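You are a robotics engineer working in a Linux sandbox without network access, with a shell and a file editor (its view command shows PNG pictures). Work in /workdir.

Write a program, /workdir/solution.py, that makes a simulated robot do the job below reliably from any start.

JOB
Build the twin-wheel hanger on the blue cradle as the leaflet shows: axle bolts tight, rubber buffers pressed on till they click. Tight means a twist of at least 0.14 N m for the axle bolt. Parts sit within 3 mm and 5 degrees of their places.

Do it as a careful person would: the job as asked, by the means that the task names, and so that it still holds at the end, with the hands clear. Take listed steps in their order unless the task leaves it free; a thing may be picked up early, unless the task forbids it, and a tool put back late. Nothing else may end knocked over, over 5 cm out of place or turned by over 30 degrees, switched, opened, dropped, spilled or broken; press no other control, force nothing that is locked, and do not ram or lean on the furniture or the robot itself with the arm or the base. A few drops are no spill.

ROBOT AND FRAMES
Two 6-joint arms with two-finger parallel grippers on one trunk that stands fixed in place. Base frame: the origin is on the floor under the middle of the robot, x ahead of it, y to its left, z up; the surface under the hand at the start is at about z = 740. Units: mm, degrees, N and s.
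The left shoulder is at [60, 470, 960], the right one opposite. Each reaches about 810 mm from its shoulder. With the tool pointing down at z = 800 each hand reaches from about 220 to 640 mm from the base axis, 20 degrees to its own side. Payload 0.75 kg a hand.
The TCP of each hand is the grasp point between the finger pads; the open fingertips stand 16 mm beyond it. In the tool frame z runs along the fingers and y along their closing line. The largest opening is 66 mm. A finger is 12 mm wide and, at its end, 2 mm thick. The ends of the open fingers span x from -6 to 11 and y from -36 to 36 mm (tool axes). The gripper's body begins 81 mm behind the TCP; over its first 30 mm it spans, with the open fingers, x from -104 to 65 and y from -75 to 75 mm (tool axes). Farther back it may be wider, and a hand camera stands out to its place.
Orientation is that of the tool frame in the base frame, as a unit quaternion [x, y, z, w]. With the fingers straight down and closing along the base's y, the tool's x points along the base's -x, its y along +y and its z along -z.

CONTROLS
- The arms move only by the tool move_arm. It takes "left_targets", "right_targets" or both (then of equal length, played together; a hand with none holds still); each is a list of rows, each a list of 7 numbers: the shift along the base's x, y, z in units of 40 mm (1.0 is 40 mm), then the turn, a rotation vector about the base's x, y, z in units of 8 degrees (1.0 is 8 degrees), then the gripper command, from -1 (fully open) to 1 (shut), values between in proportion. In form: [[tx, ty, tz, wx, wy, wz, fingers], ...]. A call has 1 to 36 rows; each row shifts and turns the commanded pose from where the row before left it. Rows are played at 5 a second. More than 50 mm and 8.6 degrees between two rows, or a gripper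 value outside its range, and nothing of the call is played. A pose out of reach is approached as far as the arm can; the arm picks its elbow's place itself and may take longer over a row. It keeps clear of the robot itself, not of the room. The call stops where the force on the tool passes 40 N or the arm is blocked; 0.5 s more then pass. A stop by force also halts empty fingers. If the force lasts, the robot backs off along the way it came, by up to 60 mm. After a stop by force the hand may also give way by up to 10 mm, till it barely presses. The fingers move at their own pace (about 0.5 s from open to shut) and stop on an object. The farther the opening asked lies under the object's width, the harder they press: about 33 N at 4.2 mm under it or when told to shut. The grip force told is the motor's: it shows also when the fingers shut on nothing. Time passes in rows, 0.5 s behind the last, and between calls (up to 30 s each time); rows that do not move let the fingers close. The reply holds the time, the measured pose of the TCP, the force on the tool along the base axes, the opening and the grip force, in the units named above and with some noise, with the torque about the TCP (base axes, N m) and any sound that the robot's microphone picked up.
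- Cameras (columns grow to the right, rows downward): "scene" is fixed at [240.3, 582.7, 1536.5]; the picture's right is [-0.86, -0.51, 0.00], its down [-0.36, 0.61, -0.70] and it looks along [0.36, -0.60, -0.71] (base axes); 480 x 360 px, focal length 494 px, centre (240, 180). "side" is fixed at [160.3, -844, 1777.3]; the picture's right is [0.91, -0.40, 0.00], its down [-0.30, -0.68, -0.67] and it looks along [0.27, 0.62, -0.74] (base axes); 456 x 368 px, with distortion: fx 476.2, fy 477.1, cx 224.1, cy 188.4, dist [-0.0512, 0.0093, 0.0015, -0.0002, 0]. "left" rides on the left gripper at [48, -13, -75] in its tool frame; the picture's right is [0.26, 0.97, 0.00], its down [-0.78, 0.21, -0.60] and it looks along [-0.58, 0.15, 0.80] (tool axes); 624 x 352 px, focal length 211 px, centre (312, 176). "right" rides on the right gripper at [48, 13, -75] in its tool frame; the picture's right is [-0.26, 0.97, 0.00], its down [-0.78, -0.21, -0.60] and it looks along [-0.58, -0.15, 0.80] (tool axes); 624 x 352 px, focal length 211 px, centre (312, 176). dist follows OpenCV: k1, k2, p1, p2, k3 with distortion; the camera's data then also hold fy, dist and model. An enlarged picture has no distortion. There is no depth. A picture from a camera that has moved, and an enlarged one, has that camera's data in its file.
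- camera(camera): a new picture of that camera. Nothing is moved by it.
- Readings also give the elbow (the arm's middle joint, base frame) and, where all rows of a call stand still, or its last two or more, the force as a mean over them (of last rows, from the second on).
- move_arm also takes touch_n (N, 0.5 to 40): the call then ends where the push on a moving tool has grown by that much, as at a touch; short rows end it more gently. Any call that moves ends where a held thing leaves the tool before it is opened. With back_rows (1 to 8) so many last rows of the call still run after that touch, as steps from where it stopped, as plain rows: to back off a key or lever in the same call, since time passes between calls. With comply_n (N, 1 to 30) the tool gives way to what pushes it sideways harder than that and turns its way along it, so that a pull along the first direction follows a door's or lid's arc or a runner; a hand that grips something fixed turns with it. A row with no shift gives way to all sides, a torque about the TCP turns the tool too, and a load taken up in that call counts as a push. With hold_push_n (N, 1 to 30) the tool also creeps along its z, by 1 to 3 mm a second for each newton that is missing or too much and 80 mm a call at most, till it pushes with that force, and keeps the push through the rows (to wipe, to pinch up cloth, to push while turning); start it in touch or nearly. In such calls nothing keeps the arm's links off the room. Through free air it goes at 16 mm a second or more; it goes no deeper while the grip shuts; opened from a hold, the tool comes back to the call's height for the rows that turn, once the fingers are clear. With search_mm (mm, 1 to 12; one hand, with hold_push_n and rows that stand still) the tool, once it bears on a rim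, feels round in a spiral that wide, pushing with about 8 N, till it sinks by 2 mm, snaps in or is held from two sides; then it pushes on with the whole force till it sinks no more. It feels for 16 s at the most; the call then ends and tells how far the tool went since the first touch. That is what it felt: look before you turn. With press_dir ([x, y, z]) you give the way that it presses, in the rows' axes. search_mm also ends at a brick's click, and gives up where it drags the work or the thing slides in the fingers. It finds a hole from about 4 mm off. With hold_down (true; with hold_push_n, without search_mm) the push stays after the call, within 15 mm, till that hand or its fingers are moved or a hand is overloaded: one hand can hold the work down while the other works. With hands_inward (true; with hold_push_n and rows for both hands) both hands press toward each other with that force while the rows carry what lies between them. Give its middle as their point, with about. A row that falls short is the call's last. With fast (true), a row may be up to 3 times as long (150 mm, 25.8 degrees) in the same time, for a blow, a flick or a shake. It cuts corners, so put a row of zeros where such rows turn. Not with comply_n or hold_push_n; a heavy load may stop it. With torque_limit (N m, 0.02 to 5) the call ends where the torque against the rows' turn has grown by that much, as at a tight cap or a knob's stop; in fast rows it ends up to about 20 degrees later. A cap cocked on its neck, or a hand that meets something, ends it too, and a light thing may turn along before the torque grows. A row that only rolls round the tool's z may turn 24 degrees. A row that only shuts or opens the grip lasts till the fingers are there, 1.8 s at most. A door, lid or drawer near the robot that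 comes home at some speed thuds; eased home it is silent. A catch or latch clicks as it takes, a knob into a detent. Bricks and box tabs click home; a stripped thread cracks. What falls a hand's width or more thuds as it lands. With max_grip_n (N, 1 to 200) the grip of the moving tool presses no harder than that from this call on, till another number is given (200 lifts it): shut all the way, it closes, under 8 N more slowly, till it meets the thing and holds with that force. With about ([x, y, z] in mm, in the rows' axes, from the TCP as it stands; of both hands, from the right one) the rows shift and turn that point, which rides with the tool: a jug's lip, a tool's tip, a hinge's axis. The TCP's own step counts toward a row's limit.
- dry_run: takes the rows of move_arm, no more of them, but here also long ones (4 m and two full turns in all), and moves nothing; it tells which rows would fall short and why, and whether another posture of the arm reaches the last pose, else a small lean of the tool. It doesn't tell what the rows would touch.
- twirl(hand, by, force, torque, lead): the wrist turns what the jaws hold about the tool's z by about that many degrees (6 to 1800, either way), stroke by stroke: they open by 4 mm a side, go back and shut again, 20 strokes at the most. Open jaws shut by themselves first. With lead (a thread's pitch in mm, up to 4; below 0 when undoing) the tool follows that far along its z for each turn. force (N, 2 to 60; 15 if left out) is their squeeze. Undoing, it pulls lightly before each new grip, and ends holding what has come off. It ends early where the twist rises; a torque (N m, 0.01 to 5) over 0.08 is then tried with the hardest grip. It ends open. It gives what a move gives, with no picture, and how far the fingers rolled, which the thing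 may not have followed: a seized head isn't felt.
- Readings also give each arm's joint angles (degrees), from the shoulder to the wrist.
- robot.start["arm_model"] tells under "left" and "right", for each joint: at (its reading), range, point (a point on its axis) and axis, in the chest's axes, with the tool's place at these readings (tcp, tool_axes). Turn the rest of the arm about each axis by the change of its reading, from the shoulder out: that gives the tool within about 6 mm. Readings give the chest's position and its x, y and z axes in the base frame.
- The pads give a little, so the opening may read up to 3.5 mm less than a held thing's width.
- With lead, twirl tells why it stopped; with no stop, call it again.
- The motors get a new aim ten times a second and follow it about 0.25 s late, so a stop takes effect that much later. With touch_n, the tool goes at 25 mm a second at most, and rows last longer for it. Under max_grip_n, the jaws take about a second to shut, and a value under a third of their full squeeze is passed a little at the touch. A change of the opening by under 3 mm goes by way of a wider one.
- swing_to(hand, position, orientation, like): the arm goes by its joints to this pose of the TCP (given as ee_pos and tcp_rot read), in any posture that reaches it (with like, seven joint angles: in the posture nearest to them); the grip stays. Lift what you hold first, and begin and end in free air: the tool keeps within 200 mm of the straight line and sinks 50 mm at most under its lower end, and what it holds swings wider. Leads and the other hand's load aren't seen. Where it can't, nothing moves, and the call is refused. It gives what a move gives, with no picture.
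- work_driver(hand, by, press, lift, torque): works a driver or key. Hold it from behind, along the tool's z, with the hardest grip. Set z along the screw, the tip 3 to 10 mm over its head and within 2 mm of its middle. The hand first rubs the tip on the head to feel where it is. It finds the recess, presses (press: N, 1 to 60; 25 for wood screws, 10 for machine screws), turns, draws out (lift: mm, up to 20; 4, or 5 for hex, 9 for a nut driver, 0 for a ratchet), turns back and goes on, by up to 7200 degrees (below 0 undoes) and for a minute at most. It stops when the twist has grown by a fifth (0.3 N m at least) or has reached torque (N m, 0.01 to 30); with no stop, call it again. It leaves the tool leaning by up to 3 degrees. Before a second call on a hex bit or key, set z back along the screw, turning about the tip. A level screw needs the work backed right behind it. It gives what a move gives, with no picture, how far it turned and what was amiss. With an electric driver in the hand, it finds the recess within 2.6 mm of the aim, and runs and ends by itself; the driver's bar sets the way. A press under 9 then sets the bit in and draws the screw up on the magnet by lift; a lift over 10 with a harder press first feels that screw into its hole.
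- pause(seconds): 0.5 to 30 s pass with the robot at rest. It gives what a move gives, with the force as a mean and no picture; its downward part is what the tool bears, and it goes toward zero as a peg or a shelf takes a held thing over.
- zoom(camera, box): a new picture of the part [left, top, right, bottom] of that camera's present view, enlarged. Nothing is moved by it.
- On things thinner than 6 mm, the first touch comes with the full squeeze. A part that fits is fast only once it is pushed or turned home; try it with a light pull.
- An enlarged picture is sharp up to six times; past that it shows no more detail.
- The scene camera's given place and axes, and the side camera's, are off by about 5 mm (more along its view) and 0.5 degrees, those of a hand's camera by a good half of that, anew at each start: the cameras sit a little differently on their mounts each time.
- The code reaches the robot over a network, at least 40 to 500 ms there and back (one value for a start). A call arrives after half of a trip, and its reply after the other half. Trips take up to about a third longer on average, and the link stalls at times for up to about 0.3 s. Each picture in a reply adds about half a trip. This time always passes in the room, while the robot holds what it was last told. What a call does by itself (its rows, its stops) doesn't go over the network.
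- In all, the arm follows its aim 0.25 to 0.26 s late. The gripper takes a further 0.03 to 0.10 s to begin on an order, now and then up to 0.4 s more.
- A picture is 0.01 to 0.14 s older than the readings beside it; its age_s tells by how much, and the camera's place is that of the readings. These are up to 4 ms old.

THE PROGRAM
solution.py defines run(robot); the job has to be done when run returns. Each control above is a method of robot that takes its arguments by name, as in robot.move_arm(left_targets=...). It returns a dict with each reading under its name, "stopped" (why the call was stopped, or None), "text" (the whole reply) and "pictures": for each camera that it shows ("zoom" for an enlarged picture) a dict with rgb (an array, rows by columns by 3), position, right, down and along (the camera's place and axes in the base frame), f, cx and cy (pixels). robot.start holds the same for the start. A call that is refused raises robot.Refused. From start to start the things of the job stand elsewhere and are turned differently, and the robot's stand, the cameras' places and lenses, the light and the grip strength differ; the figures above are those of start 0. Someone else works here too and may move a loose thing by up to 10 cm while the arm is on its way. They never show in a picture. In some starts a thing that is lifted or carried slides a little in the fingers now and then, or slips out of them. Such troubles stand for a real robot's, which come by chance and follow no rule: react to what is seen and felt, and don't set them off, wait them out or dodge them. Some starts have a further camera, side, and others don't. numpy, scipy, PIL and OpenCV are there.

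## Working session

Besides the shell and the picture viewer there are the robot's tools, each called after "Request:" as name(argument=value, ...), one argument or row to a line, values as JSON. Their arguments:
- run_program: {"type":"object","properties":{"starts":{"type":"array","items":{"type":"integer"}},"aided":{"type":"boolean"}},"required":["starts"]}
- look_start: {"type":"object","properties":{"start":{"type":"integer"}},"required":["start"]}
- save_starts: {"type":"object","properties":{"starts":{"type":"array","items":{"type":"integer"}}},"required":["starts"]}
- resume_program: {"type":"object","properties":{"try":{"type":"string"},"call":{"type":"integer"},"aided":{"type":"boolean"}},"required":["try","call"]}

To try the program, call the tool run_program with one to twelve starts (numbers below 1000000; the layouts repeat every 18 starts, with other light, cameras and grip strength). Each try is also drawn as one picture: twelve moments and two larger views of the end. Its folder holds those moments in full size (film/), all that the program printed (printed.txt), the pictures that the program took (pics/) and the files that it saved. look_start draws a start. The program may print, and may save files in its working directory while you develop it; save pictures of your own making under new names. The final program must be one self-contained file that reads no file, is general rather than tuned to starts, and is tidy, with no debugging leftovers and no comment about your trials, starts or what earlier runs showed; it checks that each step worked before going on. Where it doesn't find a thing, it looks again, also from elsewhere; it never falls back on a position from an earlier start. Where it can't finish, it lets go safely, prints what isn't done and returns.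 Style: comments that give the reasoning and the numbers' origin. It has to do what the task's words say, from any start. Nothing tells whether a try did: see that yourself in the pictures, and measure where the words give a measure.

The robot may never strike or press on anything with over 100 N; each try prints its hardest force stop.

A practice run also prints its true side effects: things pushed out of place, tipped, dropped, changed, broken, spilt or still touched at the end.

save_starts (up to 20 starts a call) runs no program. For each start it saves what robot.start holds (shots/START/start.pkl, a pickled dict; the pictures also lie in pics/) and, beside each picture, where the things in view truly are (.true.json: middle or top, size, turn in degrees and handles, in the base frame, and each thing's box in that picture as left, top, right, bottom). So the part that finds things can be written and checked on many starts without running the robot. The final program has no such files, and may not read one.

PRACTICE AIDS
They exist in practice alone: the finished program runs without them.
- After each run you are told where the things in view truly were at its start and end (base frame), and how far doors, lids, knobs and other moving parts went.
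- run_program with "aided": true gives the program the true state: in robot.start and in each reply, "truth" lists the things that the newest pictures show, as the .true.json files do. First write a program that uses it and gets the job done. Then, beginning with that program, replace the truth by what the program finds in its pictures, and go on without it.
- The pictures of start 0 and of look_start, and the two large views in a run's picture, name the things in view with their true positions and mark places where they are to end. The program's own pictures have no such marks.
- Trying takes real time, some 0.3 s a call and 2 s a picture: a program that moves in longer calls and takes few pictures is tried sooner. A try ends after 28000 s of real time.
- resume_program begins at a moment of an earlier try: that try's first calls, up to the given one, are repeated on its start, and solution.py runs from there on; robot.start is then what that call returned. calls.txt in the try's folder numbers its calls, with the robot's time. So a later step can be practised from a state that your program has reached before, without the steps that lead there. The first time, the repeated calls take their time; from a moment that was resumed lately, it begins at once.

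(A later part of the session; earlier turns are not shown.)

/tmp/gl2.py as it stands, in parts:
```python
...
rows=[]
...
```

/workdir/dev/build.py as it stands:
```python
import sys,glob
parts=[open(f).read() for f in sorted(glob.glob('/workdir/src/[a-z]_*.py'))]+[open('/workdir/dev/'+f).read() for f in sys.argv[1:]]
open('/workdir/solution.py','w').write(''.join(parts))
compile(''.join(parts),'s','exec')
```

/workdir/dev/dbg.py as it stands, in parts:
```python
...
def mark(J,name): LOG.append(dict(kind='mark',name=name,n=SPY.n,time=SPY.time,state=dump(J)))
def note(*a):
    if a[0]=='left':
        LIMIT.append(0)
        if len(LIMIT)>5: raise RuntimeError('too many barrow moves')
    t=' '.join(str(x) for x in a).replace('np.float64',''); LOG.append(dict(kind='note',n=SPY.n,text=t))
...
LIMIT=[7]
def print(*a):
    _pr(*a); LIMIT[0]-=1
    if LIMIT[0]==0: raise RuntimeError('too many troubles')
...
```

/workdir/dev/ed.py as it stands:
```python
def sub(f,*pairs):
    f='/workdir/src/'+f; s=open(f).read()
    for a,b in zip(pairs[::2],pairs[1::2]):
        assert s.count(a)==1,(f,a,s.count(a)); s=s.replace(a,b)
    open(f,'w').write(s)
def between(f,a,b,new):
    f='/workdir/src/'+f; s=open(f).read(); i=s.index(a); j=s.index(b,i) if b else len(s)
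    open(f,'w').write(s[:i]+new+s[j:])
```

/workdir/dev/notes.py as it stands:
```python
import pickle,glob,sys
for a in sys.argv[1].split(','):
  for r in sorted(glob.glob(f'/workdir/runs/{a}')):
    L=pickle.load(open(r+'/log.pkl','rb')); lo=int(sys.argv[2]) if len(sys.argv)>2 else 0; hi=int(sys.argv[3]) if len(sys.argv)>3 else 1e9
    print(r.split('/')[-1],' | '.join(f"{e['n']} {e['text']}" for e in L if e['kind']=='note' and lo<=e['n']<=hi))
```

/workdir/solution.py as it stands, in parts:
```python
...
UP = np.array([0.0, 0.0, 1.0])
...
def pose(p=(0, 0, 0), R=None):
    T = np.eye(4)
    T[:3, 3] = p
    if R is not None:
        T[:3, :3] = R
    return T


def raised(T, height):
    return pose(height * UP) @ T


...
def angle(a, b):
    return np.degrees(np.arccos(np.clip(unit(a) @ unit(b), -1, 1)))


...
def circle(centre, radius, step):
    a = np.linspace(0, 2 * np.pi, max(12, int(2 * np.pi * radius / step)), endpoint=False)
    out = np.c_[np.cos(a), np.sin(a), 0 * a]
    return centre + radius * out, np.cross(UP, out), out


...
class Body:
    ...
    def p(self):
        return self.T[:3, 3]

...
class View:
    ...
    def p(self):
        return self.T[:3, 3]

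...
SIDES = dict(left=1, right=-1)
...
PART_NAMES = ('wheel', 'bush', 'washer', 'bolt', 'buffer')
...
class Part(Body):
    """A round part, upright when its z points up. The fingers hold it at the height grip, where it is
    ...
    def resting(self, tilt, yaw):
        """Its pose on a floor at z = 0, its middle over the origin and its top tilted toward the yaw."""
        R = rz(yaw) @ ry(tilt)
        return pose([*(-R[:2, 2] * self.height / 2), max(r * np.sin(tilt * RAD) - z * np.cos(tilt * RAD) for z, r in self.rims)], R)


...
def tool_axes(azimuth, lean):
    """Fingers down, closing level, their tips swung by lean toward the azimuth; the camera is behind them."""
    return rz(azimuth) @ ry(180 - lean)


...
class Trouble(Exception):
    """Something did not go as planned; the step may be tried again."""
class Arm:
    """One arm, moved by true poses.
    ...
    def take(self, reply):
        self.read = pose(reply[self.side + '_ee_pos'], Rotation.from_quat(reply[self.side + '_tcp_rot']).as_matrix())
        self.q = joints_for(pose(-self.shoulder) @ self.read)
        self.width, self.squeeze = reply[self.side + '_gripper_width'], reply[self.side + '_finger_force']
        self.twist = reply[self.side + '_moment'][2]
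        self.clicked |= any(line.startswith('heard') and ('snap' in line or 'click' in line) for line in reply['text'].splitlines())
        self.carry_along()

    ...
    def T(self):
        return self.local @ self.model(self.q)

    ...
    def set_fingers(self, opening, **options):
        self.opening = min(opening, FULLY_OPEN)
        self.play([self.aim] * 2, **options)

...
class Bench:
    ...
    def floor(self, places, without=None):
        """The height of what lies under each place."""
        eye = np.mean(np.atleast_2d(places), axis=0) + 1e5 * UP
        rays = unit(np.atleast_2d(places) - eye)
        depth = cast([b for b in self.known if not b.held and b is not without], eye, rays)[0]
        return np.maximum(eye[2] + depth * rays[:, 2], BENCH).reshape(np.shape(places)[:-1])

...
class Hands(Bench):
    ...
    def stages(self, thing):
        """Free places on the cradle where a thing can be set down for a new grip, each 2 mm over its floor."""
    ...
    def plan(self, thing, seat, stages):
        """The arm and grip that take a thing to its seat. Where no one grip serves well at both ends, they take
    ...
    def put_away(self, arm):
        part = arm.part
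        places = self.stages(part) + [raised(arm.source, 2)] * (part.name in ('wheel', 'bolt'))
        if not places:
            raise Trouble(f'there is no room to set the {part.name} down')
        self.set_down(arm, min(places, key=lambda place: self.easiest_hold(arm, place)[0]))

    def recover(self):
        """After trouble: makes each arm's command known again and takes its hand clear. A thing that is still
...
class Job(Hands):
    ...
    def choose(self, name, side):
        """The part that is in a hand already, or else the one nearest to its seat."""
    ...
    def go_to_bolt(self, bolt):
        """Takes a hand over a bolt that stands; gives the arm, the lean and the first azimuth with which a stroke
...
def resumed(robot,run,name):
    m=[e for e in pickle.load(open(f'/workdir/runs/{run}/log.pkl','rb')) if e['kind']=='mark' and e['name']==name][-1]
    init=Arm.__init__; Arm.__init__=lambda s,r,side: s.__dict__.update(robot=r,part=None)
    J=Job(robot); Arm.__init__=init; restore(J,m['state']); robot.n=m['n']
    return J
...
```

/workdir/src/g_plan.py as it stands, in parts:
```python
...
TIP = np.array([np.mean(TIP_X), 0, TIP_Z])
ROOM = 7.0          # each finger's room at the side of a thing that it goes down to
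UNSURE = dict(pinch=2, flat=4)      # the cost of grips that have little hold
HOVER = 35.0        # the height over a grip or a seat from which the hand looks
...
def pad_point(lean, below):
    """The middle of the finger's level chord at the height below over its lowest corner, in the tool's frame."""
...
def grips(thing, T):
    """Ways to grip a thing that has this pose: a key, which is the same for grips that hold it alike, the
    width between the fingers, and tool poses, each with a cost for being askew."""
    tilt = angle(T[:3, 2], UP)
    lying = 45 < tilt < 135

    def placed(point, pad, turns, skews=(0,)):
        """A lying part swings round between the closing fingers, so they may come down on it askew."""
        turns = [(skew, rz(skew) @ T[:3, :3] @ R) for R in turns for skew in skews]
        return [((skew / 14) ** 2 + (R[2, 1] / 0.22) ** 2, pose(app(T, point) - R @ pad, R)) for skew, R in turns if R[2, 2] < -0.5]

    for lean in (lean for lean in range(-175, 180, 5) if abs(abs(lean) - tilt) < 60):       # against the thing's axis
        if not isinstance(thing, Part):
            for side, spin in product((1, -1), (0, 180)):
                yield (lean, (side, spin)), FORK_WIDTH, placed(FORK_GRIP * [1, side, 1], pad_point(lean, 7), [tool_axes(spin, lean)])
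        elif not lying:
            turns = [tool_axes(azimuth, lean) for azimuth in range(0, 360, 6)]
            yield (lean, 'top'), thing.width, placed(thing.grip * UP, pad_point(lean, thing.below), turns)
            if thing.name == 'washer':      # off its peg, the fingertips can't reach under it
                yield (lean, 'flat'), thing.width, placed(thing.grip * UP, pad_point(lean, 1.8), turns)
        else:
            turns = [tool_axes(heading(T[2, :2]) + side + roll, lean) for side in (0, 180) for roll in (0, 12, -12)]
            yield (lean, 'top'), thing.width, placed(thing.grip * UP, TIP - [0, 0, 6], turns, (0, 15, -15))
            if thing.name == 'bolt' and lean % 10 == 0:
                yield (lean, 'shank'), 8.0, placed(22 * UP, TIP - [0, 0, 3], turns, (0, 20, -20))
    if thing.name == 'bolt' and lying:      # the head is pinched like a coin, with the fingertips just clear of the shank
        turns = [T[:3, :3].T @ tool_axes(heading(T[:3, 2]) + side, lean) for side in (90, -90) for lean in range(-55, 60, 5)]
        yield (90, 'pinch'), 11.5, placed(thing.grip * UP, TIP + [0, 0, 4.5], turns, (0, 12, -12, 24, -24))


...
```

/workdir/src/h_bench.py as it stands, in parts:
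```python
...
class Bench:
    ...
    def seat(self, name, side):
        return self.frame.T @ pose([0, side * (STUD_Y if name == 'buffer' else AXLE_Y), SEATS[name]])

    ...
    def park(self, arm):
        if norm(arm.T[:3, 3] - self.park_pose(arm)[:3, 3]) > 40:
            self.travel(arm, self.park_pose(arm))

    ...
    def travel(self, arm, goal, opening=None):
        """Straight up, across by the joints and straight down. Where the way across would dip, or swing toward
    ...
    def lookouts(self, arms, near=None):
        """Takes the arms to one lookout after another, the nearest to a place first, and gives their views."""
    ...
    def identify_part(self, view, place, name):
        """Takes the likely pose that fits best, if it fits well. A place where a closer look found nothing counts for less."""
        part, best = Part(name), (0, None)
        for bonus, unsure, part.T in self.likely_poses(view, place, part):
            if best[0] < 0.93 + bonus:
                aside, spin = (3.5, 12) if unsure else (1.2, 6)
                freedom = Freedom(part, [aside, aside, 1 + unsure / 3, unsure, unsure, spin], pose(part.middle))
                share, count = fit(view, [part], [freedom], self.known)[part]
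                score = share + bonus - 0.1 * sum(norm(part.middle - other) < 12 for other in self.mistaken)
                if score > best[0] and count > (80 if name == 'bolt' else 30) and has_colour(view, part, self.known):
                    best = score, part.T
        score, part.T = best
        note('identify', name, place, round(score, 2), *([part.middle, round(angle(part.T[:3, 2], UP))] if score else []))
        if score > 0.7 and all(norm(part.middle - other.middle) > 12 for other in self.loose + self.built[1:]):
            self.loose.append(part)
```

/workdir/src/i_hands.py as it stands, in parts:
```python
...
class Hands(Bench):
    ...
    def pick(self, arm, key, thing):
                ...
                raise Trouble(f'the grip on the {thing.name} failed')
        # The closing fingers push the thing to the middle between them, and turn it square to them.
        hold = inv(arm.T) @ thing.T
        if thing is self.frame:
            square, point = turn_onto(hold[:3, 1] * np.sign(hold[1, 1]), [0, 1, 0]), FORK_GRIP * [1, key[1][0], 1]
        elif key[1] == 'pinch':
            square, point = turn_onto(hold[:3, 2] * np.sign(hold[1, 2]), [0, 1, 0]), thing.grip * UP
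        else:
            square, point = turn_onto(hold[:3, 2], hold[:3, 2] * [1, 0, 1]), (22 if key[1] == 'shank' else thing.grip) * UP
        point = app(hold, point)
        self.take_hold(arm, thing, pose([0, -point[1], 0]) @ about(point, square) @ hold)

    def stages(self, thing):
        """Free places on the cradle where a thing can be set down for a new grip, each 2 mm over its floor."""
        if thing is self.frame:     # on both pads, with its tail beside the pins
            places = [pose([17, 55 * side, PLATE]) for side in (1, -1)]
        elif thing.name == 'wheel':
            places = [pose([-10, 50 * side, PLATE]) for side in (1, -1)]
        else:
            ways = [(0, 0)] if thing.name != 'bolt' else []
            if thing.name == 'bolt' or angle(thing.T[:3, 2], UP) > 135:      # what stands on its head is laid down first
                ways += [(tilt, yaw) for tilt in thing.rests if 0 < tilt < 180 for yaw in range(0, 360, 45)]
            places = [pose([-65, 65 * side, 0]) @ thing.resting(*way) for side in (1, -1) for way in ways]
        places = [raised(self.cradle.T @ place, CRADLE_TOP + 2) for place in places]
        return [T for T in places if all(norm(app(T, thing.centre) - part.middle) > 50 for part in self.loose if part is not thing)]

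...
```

```bash
cd /workdir && python3 dev/srch.py 029_start181 bush 229 245; python3 dev/srch.py 029_start184 bush 370 395; python3 dev/srch.py 029_start182 bolt 771 800; python3 dev/notes.py 029_start196 790 | cut -c1-700; python3 dev/srch.py 029_start196 bolt 633 680
```

```text
236 [ 366.42  113.98 1068.92] [([532.0, 46.0, 792.0], 38), ([524.0, -269.0, 773.0], 0)] known [array([ 512.85, -266.5 ,  772.22])]
       identify bush [539.  36. 756.] 0.83 [521.85  48.33 789.82] 37
       time 6.7
241 [ 350.92  -35.25 1014.74] [([532.0, 46.0, 792.0], 38), ([524.0, -269.0, 773.0], 0)] known [array([ 512.85, -266.5 ,  772.22])]
       identify bush [560.  63. 756.] 0.9 [523.62  43.77 792.51] 41
       time 1.2
378 [ 337.5   -54.9  1003.12] [([482.0, 36.0, 790.0], 98), ([505.0, -241.0, 773.0], 0)] known [array([ 505.46, -277.48,  772.91])]
       (no zoom)
       identify bush [503.   3. 756.] 0.71 [482.86  -1.03 790.8 ] 70
       time 2.7
382 [ 360.26  113.69 1072.54] [([482.0, 36.0, 790.0], 98), ([505.0, -241.0, 773.0], 0)] known [array([ 505.46, -277.48,  772.91])]
       (no zoom)
       identify bush [494. -24. 756.] 0.79 [486.25  -7.14 786.1 ] 79
       time 3.3
386 [ 362.83 -170.45 1063.67] [([482.0, 36.0, 790.0], 98), ([505.0, -241.0, 773.0], 0)] known [array([ 505.46, -277.48,  772.91])]
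       (no zoom)
       identify bush [494.  12. 756.] 0.72 [480.62 -12.87 788.76] 21
       time 3.0
388 [ 272.46  -33.03 1023.69] [([482.0, 36.0, 790.0], 98), ([505.0, -241.0, 773.0], 0)] known [array([ 505.46, -277.48,  772.91])]
       (no zoom)
       identify bush [509.   0. 756.] 0.86 [478.48  -1.74 785.67] 79
       time 0.4
391 [ 278.73  109.38 1083.09] [([482.0, 36.0, 790.0], 98), ([505.0, -241.0, 773.0], 0)] known [array([ 505.46, -277.48,  772.91])]
       (no zoom)
       identify bush [506.  -9. 756.] 0.86 [480.9   -0.46 792.21] 79
       time 0.5
394 [ 356.83  263.6  1075.65] [([482.0, 36.0, 790.0], 98), ([505.0, -241.0, 773.0], 0)] known [array([ 505.46, -277.48,  772.91])]
       identify bush [494. -42. 756.] 0.74 [490.26 -17.05 772.58] 95
       time 3.7
779 [ 364.94  111.49 1070.59] [([553.0, 101.0, 766.0], 72), ([534.0, 151.0, 778.0], 0)] known [array([538.02, 150.16, 779.82])]
       (no zoom)
       identify bolt [464.  21. 762.] 0
       (no zoom)
       identify bolt [500.  21. 762.] 0
       (no zoom)
       identify bolt [563.13 101.27 762.  ] 0
       identify bolt [ 423.93 -121.5   762.  ] 0.21 [ 422.43 -111.65  766.93] 84
       (no zoom)
       identify bolt [483.5 180.  762. ] 0
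       identify bolt [ 440. -282.  748.] 0.46 [ 430.63 -286.19  748.19] 80
       identify bolt [764.  72. 748.] 0.34 [778.4   97.88 748.38] 80
       identify bolt [770. 120. 748.] 0.57 [736.42 129.83 749.15] 80
       time 19.4
787 [ 360.12  -21.48 1036.42] [([553.0, 101.0, 766.0], 72), ([534.0, 151.0, 778.0], 0)] known [array([538.02, 150.16, 779.82])]
       (no zoom)
       identify bolt [483.5  21.  762. ] 0
       identify bolt [ 425.81 -117.81  762.  ] 0.23 [ 422.13 -120.03  778.45] 56
       identify bolt [ 527. -288.  748.] 0.37 [ 537.02 -312.78  746.74] 80
       identify bolt [ 446. -294.  748.] 0.48 [ 443.8  -287.16  747.74] 80
       (no zoom)
       identify bolt [ 356. -324.  748.] 0
       identify bolt [ 434. -357.  748.] 0.38 [ 422.27 -348.28  748.22] 80
       time 12.1
795 [ 434.54  114.32 1056.43] [([553.0, 101.0, 766.0], 72), ([534.0, 151.0, 778.0], 0)] known [array([538.02, 150.16, 779.82])]
       (no zoom)
       identify bolt [552.5  99.  762. ] 0
       (no zoom)
       identify bolt [570.  102.5 762. ] 0
       (no zoom)
       identify bolt [504.5 180.  762. ] 0
       identify bolt [701. 105. 748.] 0.41 [693.43 127.62 749.07] 80
       identify bolt [764.  78. 748.] 0.49 [744.15  68.78 748.  ] 80
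       identify bolt [713. 264. 748.] 0.39 [716.75 290.8  748.58] 80
       identify bolt [716. 318. 748.] 0.44 [718.41 307.35 748.11] 80
       time 10.0
029_start196 795 bolt in [-0.9  1.5  0.7] | 799 stands bolt 0.66 [ 0.4 -0.6  3.7] | 920 !! put in the right bolt: no bolt is to be found | 983 bolt r (90, 'pinch') 14.4 stage | 990 !! put in the right bolt: the bolt is not where it was expected | 1115 !! put in the right bolt: no bolt is to be found | 1236 !! put in the right bolt: no bolt is to be found | 1236 !! print:2183 < run:2109 < dev:2214 < run:2188 RuntimeError: too many troubles
639 [ 369.25 -169.6  1069.92] [([365.0, -407.0, 747.0], 80), ([471.0, -160.0, 763.0], 80)] known [array([ 357.19, -405.94,  747.08])]
       identify bolt [428.  90. 748.] 0.26 [417.93  83.5  759.05] 114
       (no zoom)
       identify bolt [ 461.86 -158.48  762.  ] 0
       identify bolt [752. -36. 748.] 0.42 [716.03 -32.82 747.71] 80
       identify bolt [ 512. -432.  748.] 0.35 [ 523.41 -461.51  747.89] 80
       identify bolt [ 434. -444.  748.] 0.37 [ 419.97 -436.63  747.65] 80
       identify bolt [ 422. -504.  748.] 0.46 [ 412.29 -509.77  748.45] 80
       time 8.9
646 [ 290.18 -164.96 1077.43] [([365.0, -407.0, 747.0], 80), ([471.0, -160.0, 763.0], 80)] known [array([ 357.19, -405.94,  747.08])]
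       (no zoom)
       identify bolt [ 441.23 -118.09  762.  ] 0
       (no zoom)
       identify bolt [ 463.5  -158.83  762.  ] 0
       identify bolt [ 368. -390.  748.] 0.64 [ 356.82 -404.77  749.15] 80
       identify bolt [ 434. -444.  748.] 0.4 [ 415.55 -436.77  747.65] 80
       identify bolt [ 338. -474.  748.] 0
       identify bolt [ 425. -504.  748.] 0.38 [ 415.8  -494.14  748.02] 80
       identify bolt [ 518. -516.  748.] 0.43 [ 526.59 -511.59  747.32] 80
       time 11.1
653 [ 357.79  -31.75 1005.46] [([365.0, -407.0, 747.0], 80), ([471.0, -160.0, 763.0], 80)] known [array([ 357.19, -405.94,  747.08])]
       (no zoom)
       identify bolt [ 460.5  -158.24  762.  ] 0
       identify bolt [ 491. -204.  748.] 0.34 [ 466.4  -225.73  746.47] 80
       identify bolt [ 674. -120.  748.] 0.42 [674.15 -95.16 749.21] 80
       time 4.4
657 [ 288.17  -15.93 1077.25] [([365.0, -407.0, 747.0], 80), ([471.0, -160.0, 763.0], 80)] known [array([ 357.19, -405.94,  747.08])]
       (no zoom)
       identify bolt [473.  30. 762.] 0
       (no zoom)
       identify bolt [440.  -19.5 762. ] 0
       (no zoom)
       identify bolt [440. -96. 762.] 0
       (no zoom)
       identify bolt [ 489.5 -129.   762. ] 0
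       (no zoom)
       identify bolt [350. 396. 748.] 0
       time 8.8
660 [ 368.86 -330.12 1070.43] [([365.0, -407.0, 747.0], 80), ([471.0, -160.0, 763.0], 80)] known [array([ 357.19, -405.94,  747.08])]
       (no zoom)
       identify bolt [494.  27. 762.] 0
       (no zoom)
       identify bolt [ 492.5 -132.   762. ] 0
       (no zoom)
       identify bolt [ 460.1  -158.66  762.  ] 0
       identify bolt [ 740. -162.  748.] 0.42 [ 776.98 -138.33  747.64] 80
       identify bolt [ 512. -438.  748.] 0.43 [ 526.65 -458.07  747.84] 80
       identify bolt [ 428. -438.  748.] 0.46 [ 432.91 -448.01  747.71] 80
       identify bolt [ 557. -438.  748.] 0.5 [ 553.13 -450.35  747.99] 80
       identify bolt [ 422. -504.  748.] 0.35 [ 422.64 -509.66  747.12] 80
       time 11.0
668 [ 289.55 -325.68 1076.2 ] [([365.0, -407.0, 747.0], 80), ([471.0, -160.0, 763.0], 80)] known [array([ 357.19, -405.94,  747.08])]
       identify bolt [ 683. -165.  748.] 0.54 [ 673.19 -193.01  749.12] 80
       identify bolt [ 692. -216.  748.] 0.66 [ 672.98 -202.86  749.32] 80
       (no zoom)
       identify bolt [ 512. -441.  748.] 0
       identify bolt [ 554. -447.  748.] 0.44 [ 552.85 -464.96  748.35] 80
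       identify bolt [ 341. -474.  748.] 0
       identify bolt [ 680. -456.  748.] 0.59 [ 658.47 -481.31  749.79] 80
       identify bolt [ 422. -504.  748.] 0.45 [ 424.15 -510.92  747.28] 80
       identify bolt [ 470. -582.  748.] 0.28 [ 487.74 -606.53  748.33] 80
       time 5.0
679 [ 363.39  115.4  1070.81] [([365.0, -407.0, 747.0], 80), ([471.0, -160.0, 763.0], 80)] known [array([ 357.19, -405.94,  747.08])]
       identify bolt [434. 144. 748.] 0.27 [429.03 135.26 756.42] 126
       (no zoom)
       identify bolt [ 460.6  -156.99  762.  ] 0
       identify bolt [ 527. -198.  748.] 0.2 [ 502.89 -226.    746.48] 80
       identify bolt [743. -18. 748.] 0.37 [727.85   7.45 746.37] 80
       identify bolt [686. 186. 748.] 0.56 [680.93 189.56 749.02] 80
       identify bolt [770. 141. 748.] 0.42 [753.75 132.18 747.28] 80
       identify bolt [467. 420. 748.] 0.25 [468.53 456.8  747.44] 80
       identify bolt [455. 468. 748.] 0.41 [442.58 503.92 746.26] 80
       time 10.9
```

```bash
cd /workdir && cat > /tmp/e4.py <<'E'
exec(open('/workdir/dev/ed.py').read())
sub('h_bench.py',"            if best[0] < 0.93 + bonus:\n","            hopeless = bonus < 0 and unsure and best[0] < 0.3 and name in ('washer', 'bolt')\n            if best[0] < 0.93 + bonus and not hopeless:\n")
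E
python3 /tmp/e4.py
cat > dev/lab.py <<'E'
import itertools
def dev(robot):
    rng=np.random.default_rng(int(abs(robot.start['pictures']['scene']['position'][0])*100)); LIMIT[0]=60
    todo=['wheel','bush','washer','bolt','buffer']*2; travel=Bench.travel; lookouts=Bench.lookouts
    def tr(self,arm,goal,opening=None):
        if arm.part and arm.part.name in todo and rng.random()<0.8:
            todo.remove(arm.part.name); real=arm.robot
            class R:
                def move_arm(s,**k):
                    key=arm.side+'_targets'; rows=k[key]; i=int(rng.uniform(0.15,1)*len(rows)); rows=[list(r) for r in rows[:i+2]]
                    for r in rows[i:]: r[6]=1-2*min(arm.width+12,66)/66
                    arm.robot=real; arm.take(real.move_arm(**{key:rows})); note('DROP',arm.part.name,arm.part.middle); arm.set_fingers(0); real.pause(seconds=1.5)
                    raise Trouble('DROP')
            arm.robot=R()
        travel(self,arm,goal,opening)
    Bench.travel=tr
    J=Job(robot); skip=set()
    for step,action in J.steps.items():
        if 'tighten' in step or any(s in step for s in skip): continue
        if 'wheel' in step: Bench.lookouts=lambda s,a,near=None: itertools.islice(lookouts(s,a,near),7)
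        tries=0; none=0; again=False
        while tries<6 and none<1:
            try:
                if again: J.recover()
                action(); mark(J,step); break
            except (Trouble,robot.Refused,np.linalg.LinAlgError) as t:
                again=True
                if str(t)!='DROP': print(step.split('the ')[-1]+':',t); tries+=1; none+='to be found' in str(t)
        else:
            if 'frame' in step or 'cradle' in step: return
            side,name=step.split()[-2:]; note('SKIP',step)
            try:
                J.recover()
                for a in J.arms:
                    if a.part: J.put_away(a)
            except Trouble: return
            if name=='wheel': p=Part('wheel'); p.T=J.seat('wheel',SIDES[side]); J.built.append(p)
            if name=='bush': skip|={side+' washer',side+' bolt'}
            if name=='washer': skip|={side+' bolt'}
    for a in J.arms: J.park(a)
E
python3 dev/build.py dbg.py lab.py && python3 -m pyflakes solution.py 2>/dev/null | head; python3 - <<'E'
import ast,builtins,sys
src=open('/workdir/solution.py').read(); import symtable
t=symtable.symtable(src,'s','exec'); G={s.get_name() for s in t.get_symbols() if s.is_assigned() or s.is_imported() or s.is_namespace()}|set(dir(builtins))|{'SPY'}
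def walk(t):
    for s in t.get_symbols():
        if s.is_global() and s.is_referenced() and s.get_name() not in G: print(t.get_name(),s.get_name())
    for c in t.get_children(): walk(c)
walk(t)
E
```

```text
(no output)
```

```bash
cd /workdir && cat > /tmp/smoke2.py <<'E'
import sys,pickle
src=open('/workdir/solution.py').read(); exec(src)
np.set_printoptions(precision=1,suppress=True)
class S: n=0; time=0
SPY=S(); note=lambda *a:_print(*a)
class R: n=0
J=resumed(R(),'029_start193','put the frame on its pins'); J.mistaken=[]
import time
Arm.follow=lambda s,path,*a,**k:_print('follow',len(path))
for name in PART_NAMES:
    J.search=lambda n:None
    p=J.choose(name,1); t=time.time(); c=J.plan(p,J.seat(name,1),J.stages(p)); _print(name,c[0],c[1].side,c[2],c[3] is not None,round(time.time()-t,1))
    for tilt in p.rests:
        _print('  ',tilt,p.resting(tilt,0)[2,3])
        was=p.T; p.T=J.cradle.T@pose([-60,-70,16])@p.resting(tilt,40); t=time.time(); c=J.plan(p,J.seat(name,1),J.stages(p)); _print('     ',c[0],c[1] and c[1].side,c[2],c[3] is not None,round(time.time()-t,1)); p.T=was
J.travel(J.arms[1],pose([284,-297,790],tool_axes(0,-20)))
b=Part('bolt'); b.T=J.seat('bolt',1); _print(J.go_to_bolt(b))
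E
python3 /tmp/smoke2.py
```

```text
Traceback (most recent call last):
  File "/tmp/smoke2.py", line 12, in <module>
    p=J.choose(name,1); t=time.time(); c=J.plan(p,J.seat(name,1),J.stages(p)); _print(name,c[0],c[1].side,c[2],c[3] is not None,round(time.time()-t,1))
  File "<string>", line 1852, in choose
Trouble: no wheel is to be found
```

```bash
cd /workdir && sed -i "s/'029_start193','put the frame on its pins'/'029_start111','slide in the left wheel'/; s/J.choose(name,1)/J.choose(name,-1)/; s/J.seat(name,1)/J.seat(name,-1)/g" /tmp/smoke2.py && python3 /tmp/smoke2.py
```

```text
wheel 0.7958558847870203 right (-15, 'top') False 3.1
   0 0.0
      0.817698300786846 right (-15, 'top') False 2.8
bush 0.8019800832990536 right (-15, 'top') False 1.8
   0 0.0
      0.7966593994341504 right (-15, 'top') False 1.4
   79 6.489772293380558
      24.596155935982615 right (55, 'top') False 1.9
   180 27.0
      inf None None False 7.4
washer 0.7770688954290819 right (-15, 'top') False 3.3
   0 0.0
      7.47632730975147 right (-15, 'flat') False 19.0
bolt 12.139438292981586 right (-100, 'shank') True 4.4
   80 3.835042105448674
      10.614474116645617 right (80, 'shank') True 6.4
   180 41.2
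      24.718888080630233 left (-125, 'top') True 5.3
buffer 0.2922827433062282 right (-10, 'top') False 1.9
   0 0.0
      0.29468954708440853 right (-10, 'top') False 1.6
   90 9.0
      inf None None False 1.7
   180 19.0
      25.25182855694718 right (135, 'top') True 6.9
follow 27
turn r 35 70 14.2
follow 24
(<__main__.Arm object at 0x7fe7a0d9c7d0>, 35, 70)
```

```bash
cd /workdir && cat > /tmp/e5.py <<'E'
exec(open('/workdir/dev/ed.py').read())
sub('g_plan.py',"UNSURE = dict(pinch=2, flat=4)","SHANKS = dict(bolt=(22, 8), bush=(10, 14))      # where else these can be held, and their width there\nUNSURE = dict(pinch=2, flat=4)",
"""                yield (lean, 'flat'), thing.width, placed(thing.grip * UP, pad_point(lean, 1.8), turns)
        else:
""","""                yield (lean, 'flat'), thing.width, placed(thing.grip * UP, pad_point(lean, 1.8), turns)
            if thing.name in SHANKS and lean % 10 == 0 and tilt > 135:
                yield (lean, 'shank'), SHANKS[thing.name][1], placed(SHANKS[thing.name][0] * UP, TIP - [0, 0, 3], turns)
        else:
""",
"""            if thing.name == 'bolt' and lean % 10 == 0:
                yield (lean, 'shank'), 8.0, placed(22 * UP, TIP - [0, 0, 3], turns, (0, 20, -20))
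""","""            if thing.name in SHANKS and lean % 10 == 0:
                yield (lean, 'shank'), SHANKS[thing.name][1], placed(SHANKS[thing.name][0] * UP, TIP - [0, 0, 3], turns, (0, 20, -20))
""")
sub('i_hands.py',"(22 if key[1] == 'shank' else thing.grip) * UP","(SHANKS[thing.name][0] if key[1] == 'shank' else thing.grip) * UP",
"            if thing.name == 'bolt' or angle(thing.T[:3, 2], UP) > 135:      # what stands on its head is laid down first\n",
"            if thing.name == 'bolt' or angle(thing.T[:3, 2], UP) > 45:       # what lies badly is first laid down better\n")
E
python3 /tmp/e5.py; python3 dev/build.py dbg.py lab.py
cat > dev/plansim.py <<'E'
import sys,pickle
src=open('/workdir/solution.py').read(); exec(src)
np.set_printoptions(precision=1,suppress=True)
class S: n=0; time=0
SPY=S(); note=lambda *a:None
class R: n=0
J=resumed(R(),sys.argv[1],'slide in the left wheel'); J.mistaken=[]; J.search=lambda n:None
import time
rng=np.random.default_rng(int(sys.argv[3])); _print(J.cradle.p)
for spec in sys.argv[2].split(','):
    name,tilt=spec.split(':'); tilt=int(tilt); p=J.choose(name,-1); was=p.T
    while True:
        xy=rng.uniform([350,-280],[580,130]); f=J.floor(np.array([*xy,0])+circle(0*UP,25,3)[0],p)
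        if np.ptp(f)<1: break
    yaw=rng.uniform(0,360); p.T=pose([*xy,f[0]])@p.resting(tilt,yaw); side=rng.choice([1,-1]); out=[]; t=time.time()
    seat=raised(J.seat(name,side),dict(bush=3.5,bolt=17.5).get(name,0))
    for i in range(4):
        c=J.plan(p,seat,J.stages(p)); out.append(f'{c[0]:.0f} {c[1] and c[1].side[0]} {c[2]}')
        if c[3] is None: break
        p.T=raised(c[3],-2); out[-1]+=f' ->{angle(p.T[:3,2],UP):.0f}'
    _print(spec,xy,round(f[0]),'yaw',round(yaw),side,' | '.join(out),round(time.time()-t),flush=True); p.T=was
E
(python3 dev/plansim.py 029_start111 bush:79,bush:79,bush:79,bush:79,bush:180,bush:180,bush:180,bush:79,bush:79 1 > /tmp/p1.txt &  python3 dev/plansim.py 029_start111 buffer:90,buffer:90,buffer:90,buffer:90,buffer:180,buffer:180,buffer:180,buffer:90,buffer:90 2 > /tmp/p2.txt; wait); cat /tmp/p1.txt /tmp/p2.txt
```

```text
[473. -51. 740.]
bush:79 [467.7 109.7] 740 yaw 52 -1 11 l (-50, 'top') ->0 | 1 r (-15, 'top') 7
bush:79 [ 476.4 -268.7] 758 yaw 271 -1 7 r (-50, 'top') 7
bush:79 [575.6 114.3] 740 yaw 261 1 16 l (-100, 'shank') ->79 | 6 r (-45, 'top') 5
bush:79 [ 531.  -201.4] 740 yaw 289 -1 12 r (-90, 'shank') ->79 | 6 r (35, 'top') 7
bush:180 [ 413.  -277.1] 758 yaw 232 1 23 r (130, 'shank') ->79 | 7 r (-45, 'top') 10
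bush:180 [535.2 115.1] 740 yaw 54 -1 inf None None 5
bush:180 [355.6  -3.9] 740 yaw 331 -1 inf None None 8
bush:79 [ 351.3 -172.4] 740 yaw 152 -1 7 r (-45, 'top') 1
bush:79 [ 475.  -199.5] 740 yaw 359 1 10 r (75, 'top') ->79 | 6 r (35, 'top') 7
[473. -51. 740.]
buffer:90 [ 393.2 -257.4] 758 yaw 99 1 14 r (50, 'top') 6
buffer:90 [423.2  98.9] 740 yaw 170 -1 15 l (-50, 'top') ->0 | 0 r (-10, 'top') 6
buffer:90 [466.5 115.6] 740 yaw 82 1 11 l (-45, 'top') 5
buffer:90 [418.1 100.1] 740 yaw 282 -1 16 l (80, 'top') ->90 | 10 r (45, 'top') 11
buffer:180 [ 353.  -158.4] 740 yaw 4 -1 28 r (-135, 'top') ->90 | 13 r (-45, 'top') 13
buffer:180 [559.2 114.4] 740 yaw 21 -1 28 l (-135, 'top') ->90 | 13 r (-45, 'top') 10
buffer:180 [362.1 120.4] 740 yaw 221 -1 27 l (-135, 'top') ->90 | 13 r (-45, 'top') 13
buffer:90 [443.4 119.5] 740 yaw 218 1 11 l (-45, 'top') 5
buffer:90 [377.1 116.8] 740 yaw 340 -1 15 l (75, 'top') ->90 | 10 r (45, 'top') 10
```

```bash
cd /workdir && cat > /tmp/e6.py <<'E'
exec(open('/workdir/dev/ed.py').read())
sub('g_plan.py',"if thing.name in SHANKS and lean % 10 == 0 and tilt > 135:","if thing.name in SHANKS and tilt > 135:","if thing.name in SHANKS and lean % 10 == 0:","if thing.name in SHANKS:")
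E
python3 /tmp/e6.py; python3 dev/build.py dbg.py lab.py
(python3 dev/plansim.py 029_start111 bush:180,bush:180,bush:180,bush:180,bush:180,bush:180 1 > /tmp/p1.txt &  python3 dev/plansim.py 029_start191 bush:180,bush:180,bush:180,bolt:180,bolt:80,bolt:80,bolt:80 2 > /tmp/p2.txt; wait); cat /tmp/p1.txt /tmp/p2.txt
```

```text
[473. -51. 740.]
bush:180 [467.7 109.7] 740 yaw 52 -1 25 l (-125, 'shank') ->79 | 7 r (-45, 'top') 9
bush:180 [ 476.4 -268.7] 758 yaw 271 -1 24 r (130, 'shank') ->79 | 7 r (-45, 'top') 10
bush:180 [575.6 114.3] 740 yaw 261 1 27 l (-125, 'shank') ->79 | 7 r (-45, 'top') 7
bush:180 [ 531.  -201.4] 740 yaw 289 -1 inf None None 8
bush:180 [ 413.  -277.1] 758 yaw 232 1 23 r (130, 'shank') ->79 | 7 r (-45, 'top') 11
bush:180 [535.2 115.1] 740 yaw 54 -1 27 l (-125, 'shank') ->79 | 7 r (-45, 'top') 8
[494. -57. 740.]
bush:180 [ 393.2 -257.4] 740 yaw 99 1 24 r (-125, 'shank') ->79 | 6 r (-45, 'top') 11
bush:180 [423.2  98.9] 740 yaw 170 -1 24 r (-125, 'shank') ->79 | 6 r (-45, 'top') 10
bush:180 [ 374.  -197.2] 740 yaw 318 -1 24 r (-125, 'shank') ->79 | 6 r (-45, 'top') 11
bolt:180 [358.9   7.8] 740 yaw 164 -1 25 l (135, 'shank') ->80 | 6 r (-50, 'top') 9
bolt:80 [438.6 119.2] 740 yaw 213 1 6 l (-55, 'top') 1
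bolt:80 [ 389.5 -205.7] 740 yaw 217 -1 10 r (-85, 'shank') ->80 | 6 r (-50, 'top') 8
bolt:80 [466.5 115.6] 740 yaw 82 1 6 l (-55, 'top') 1
```

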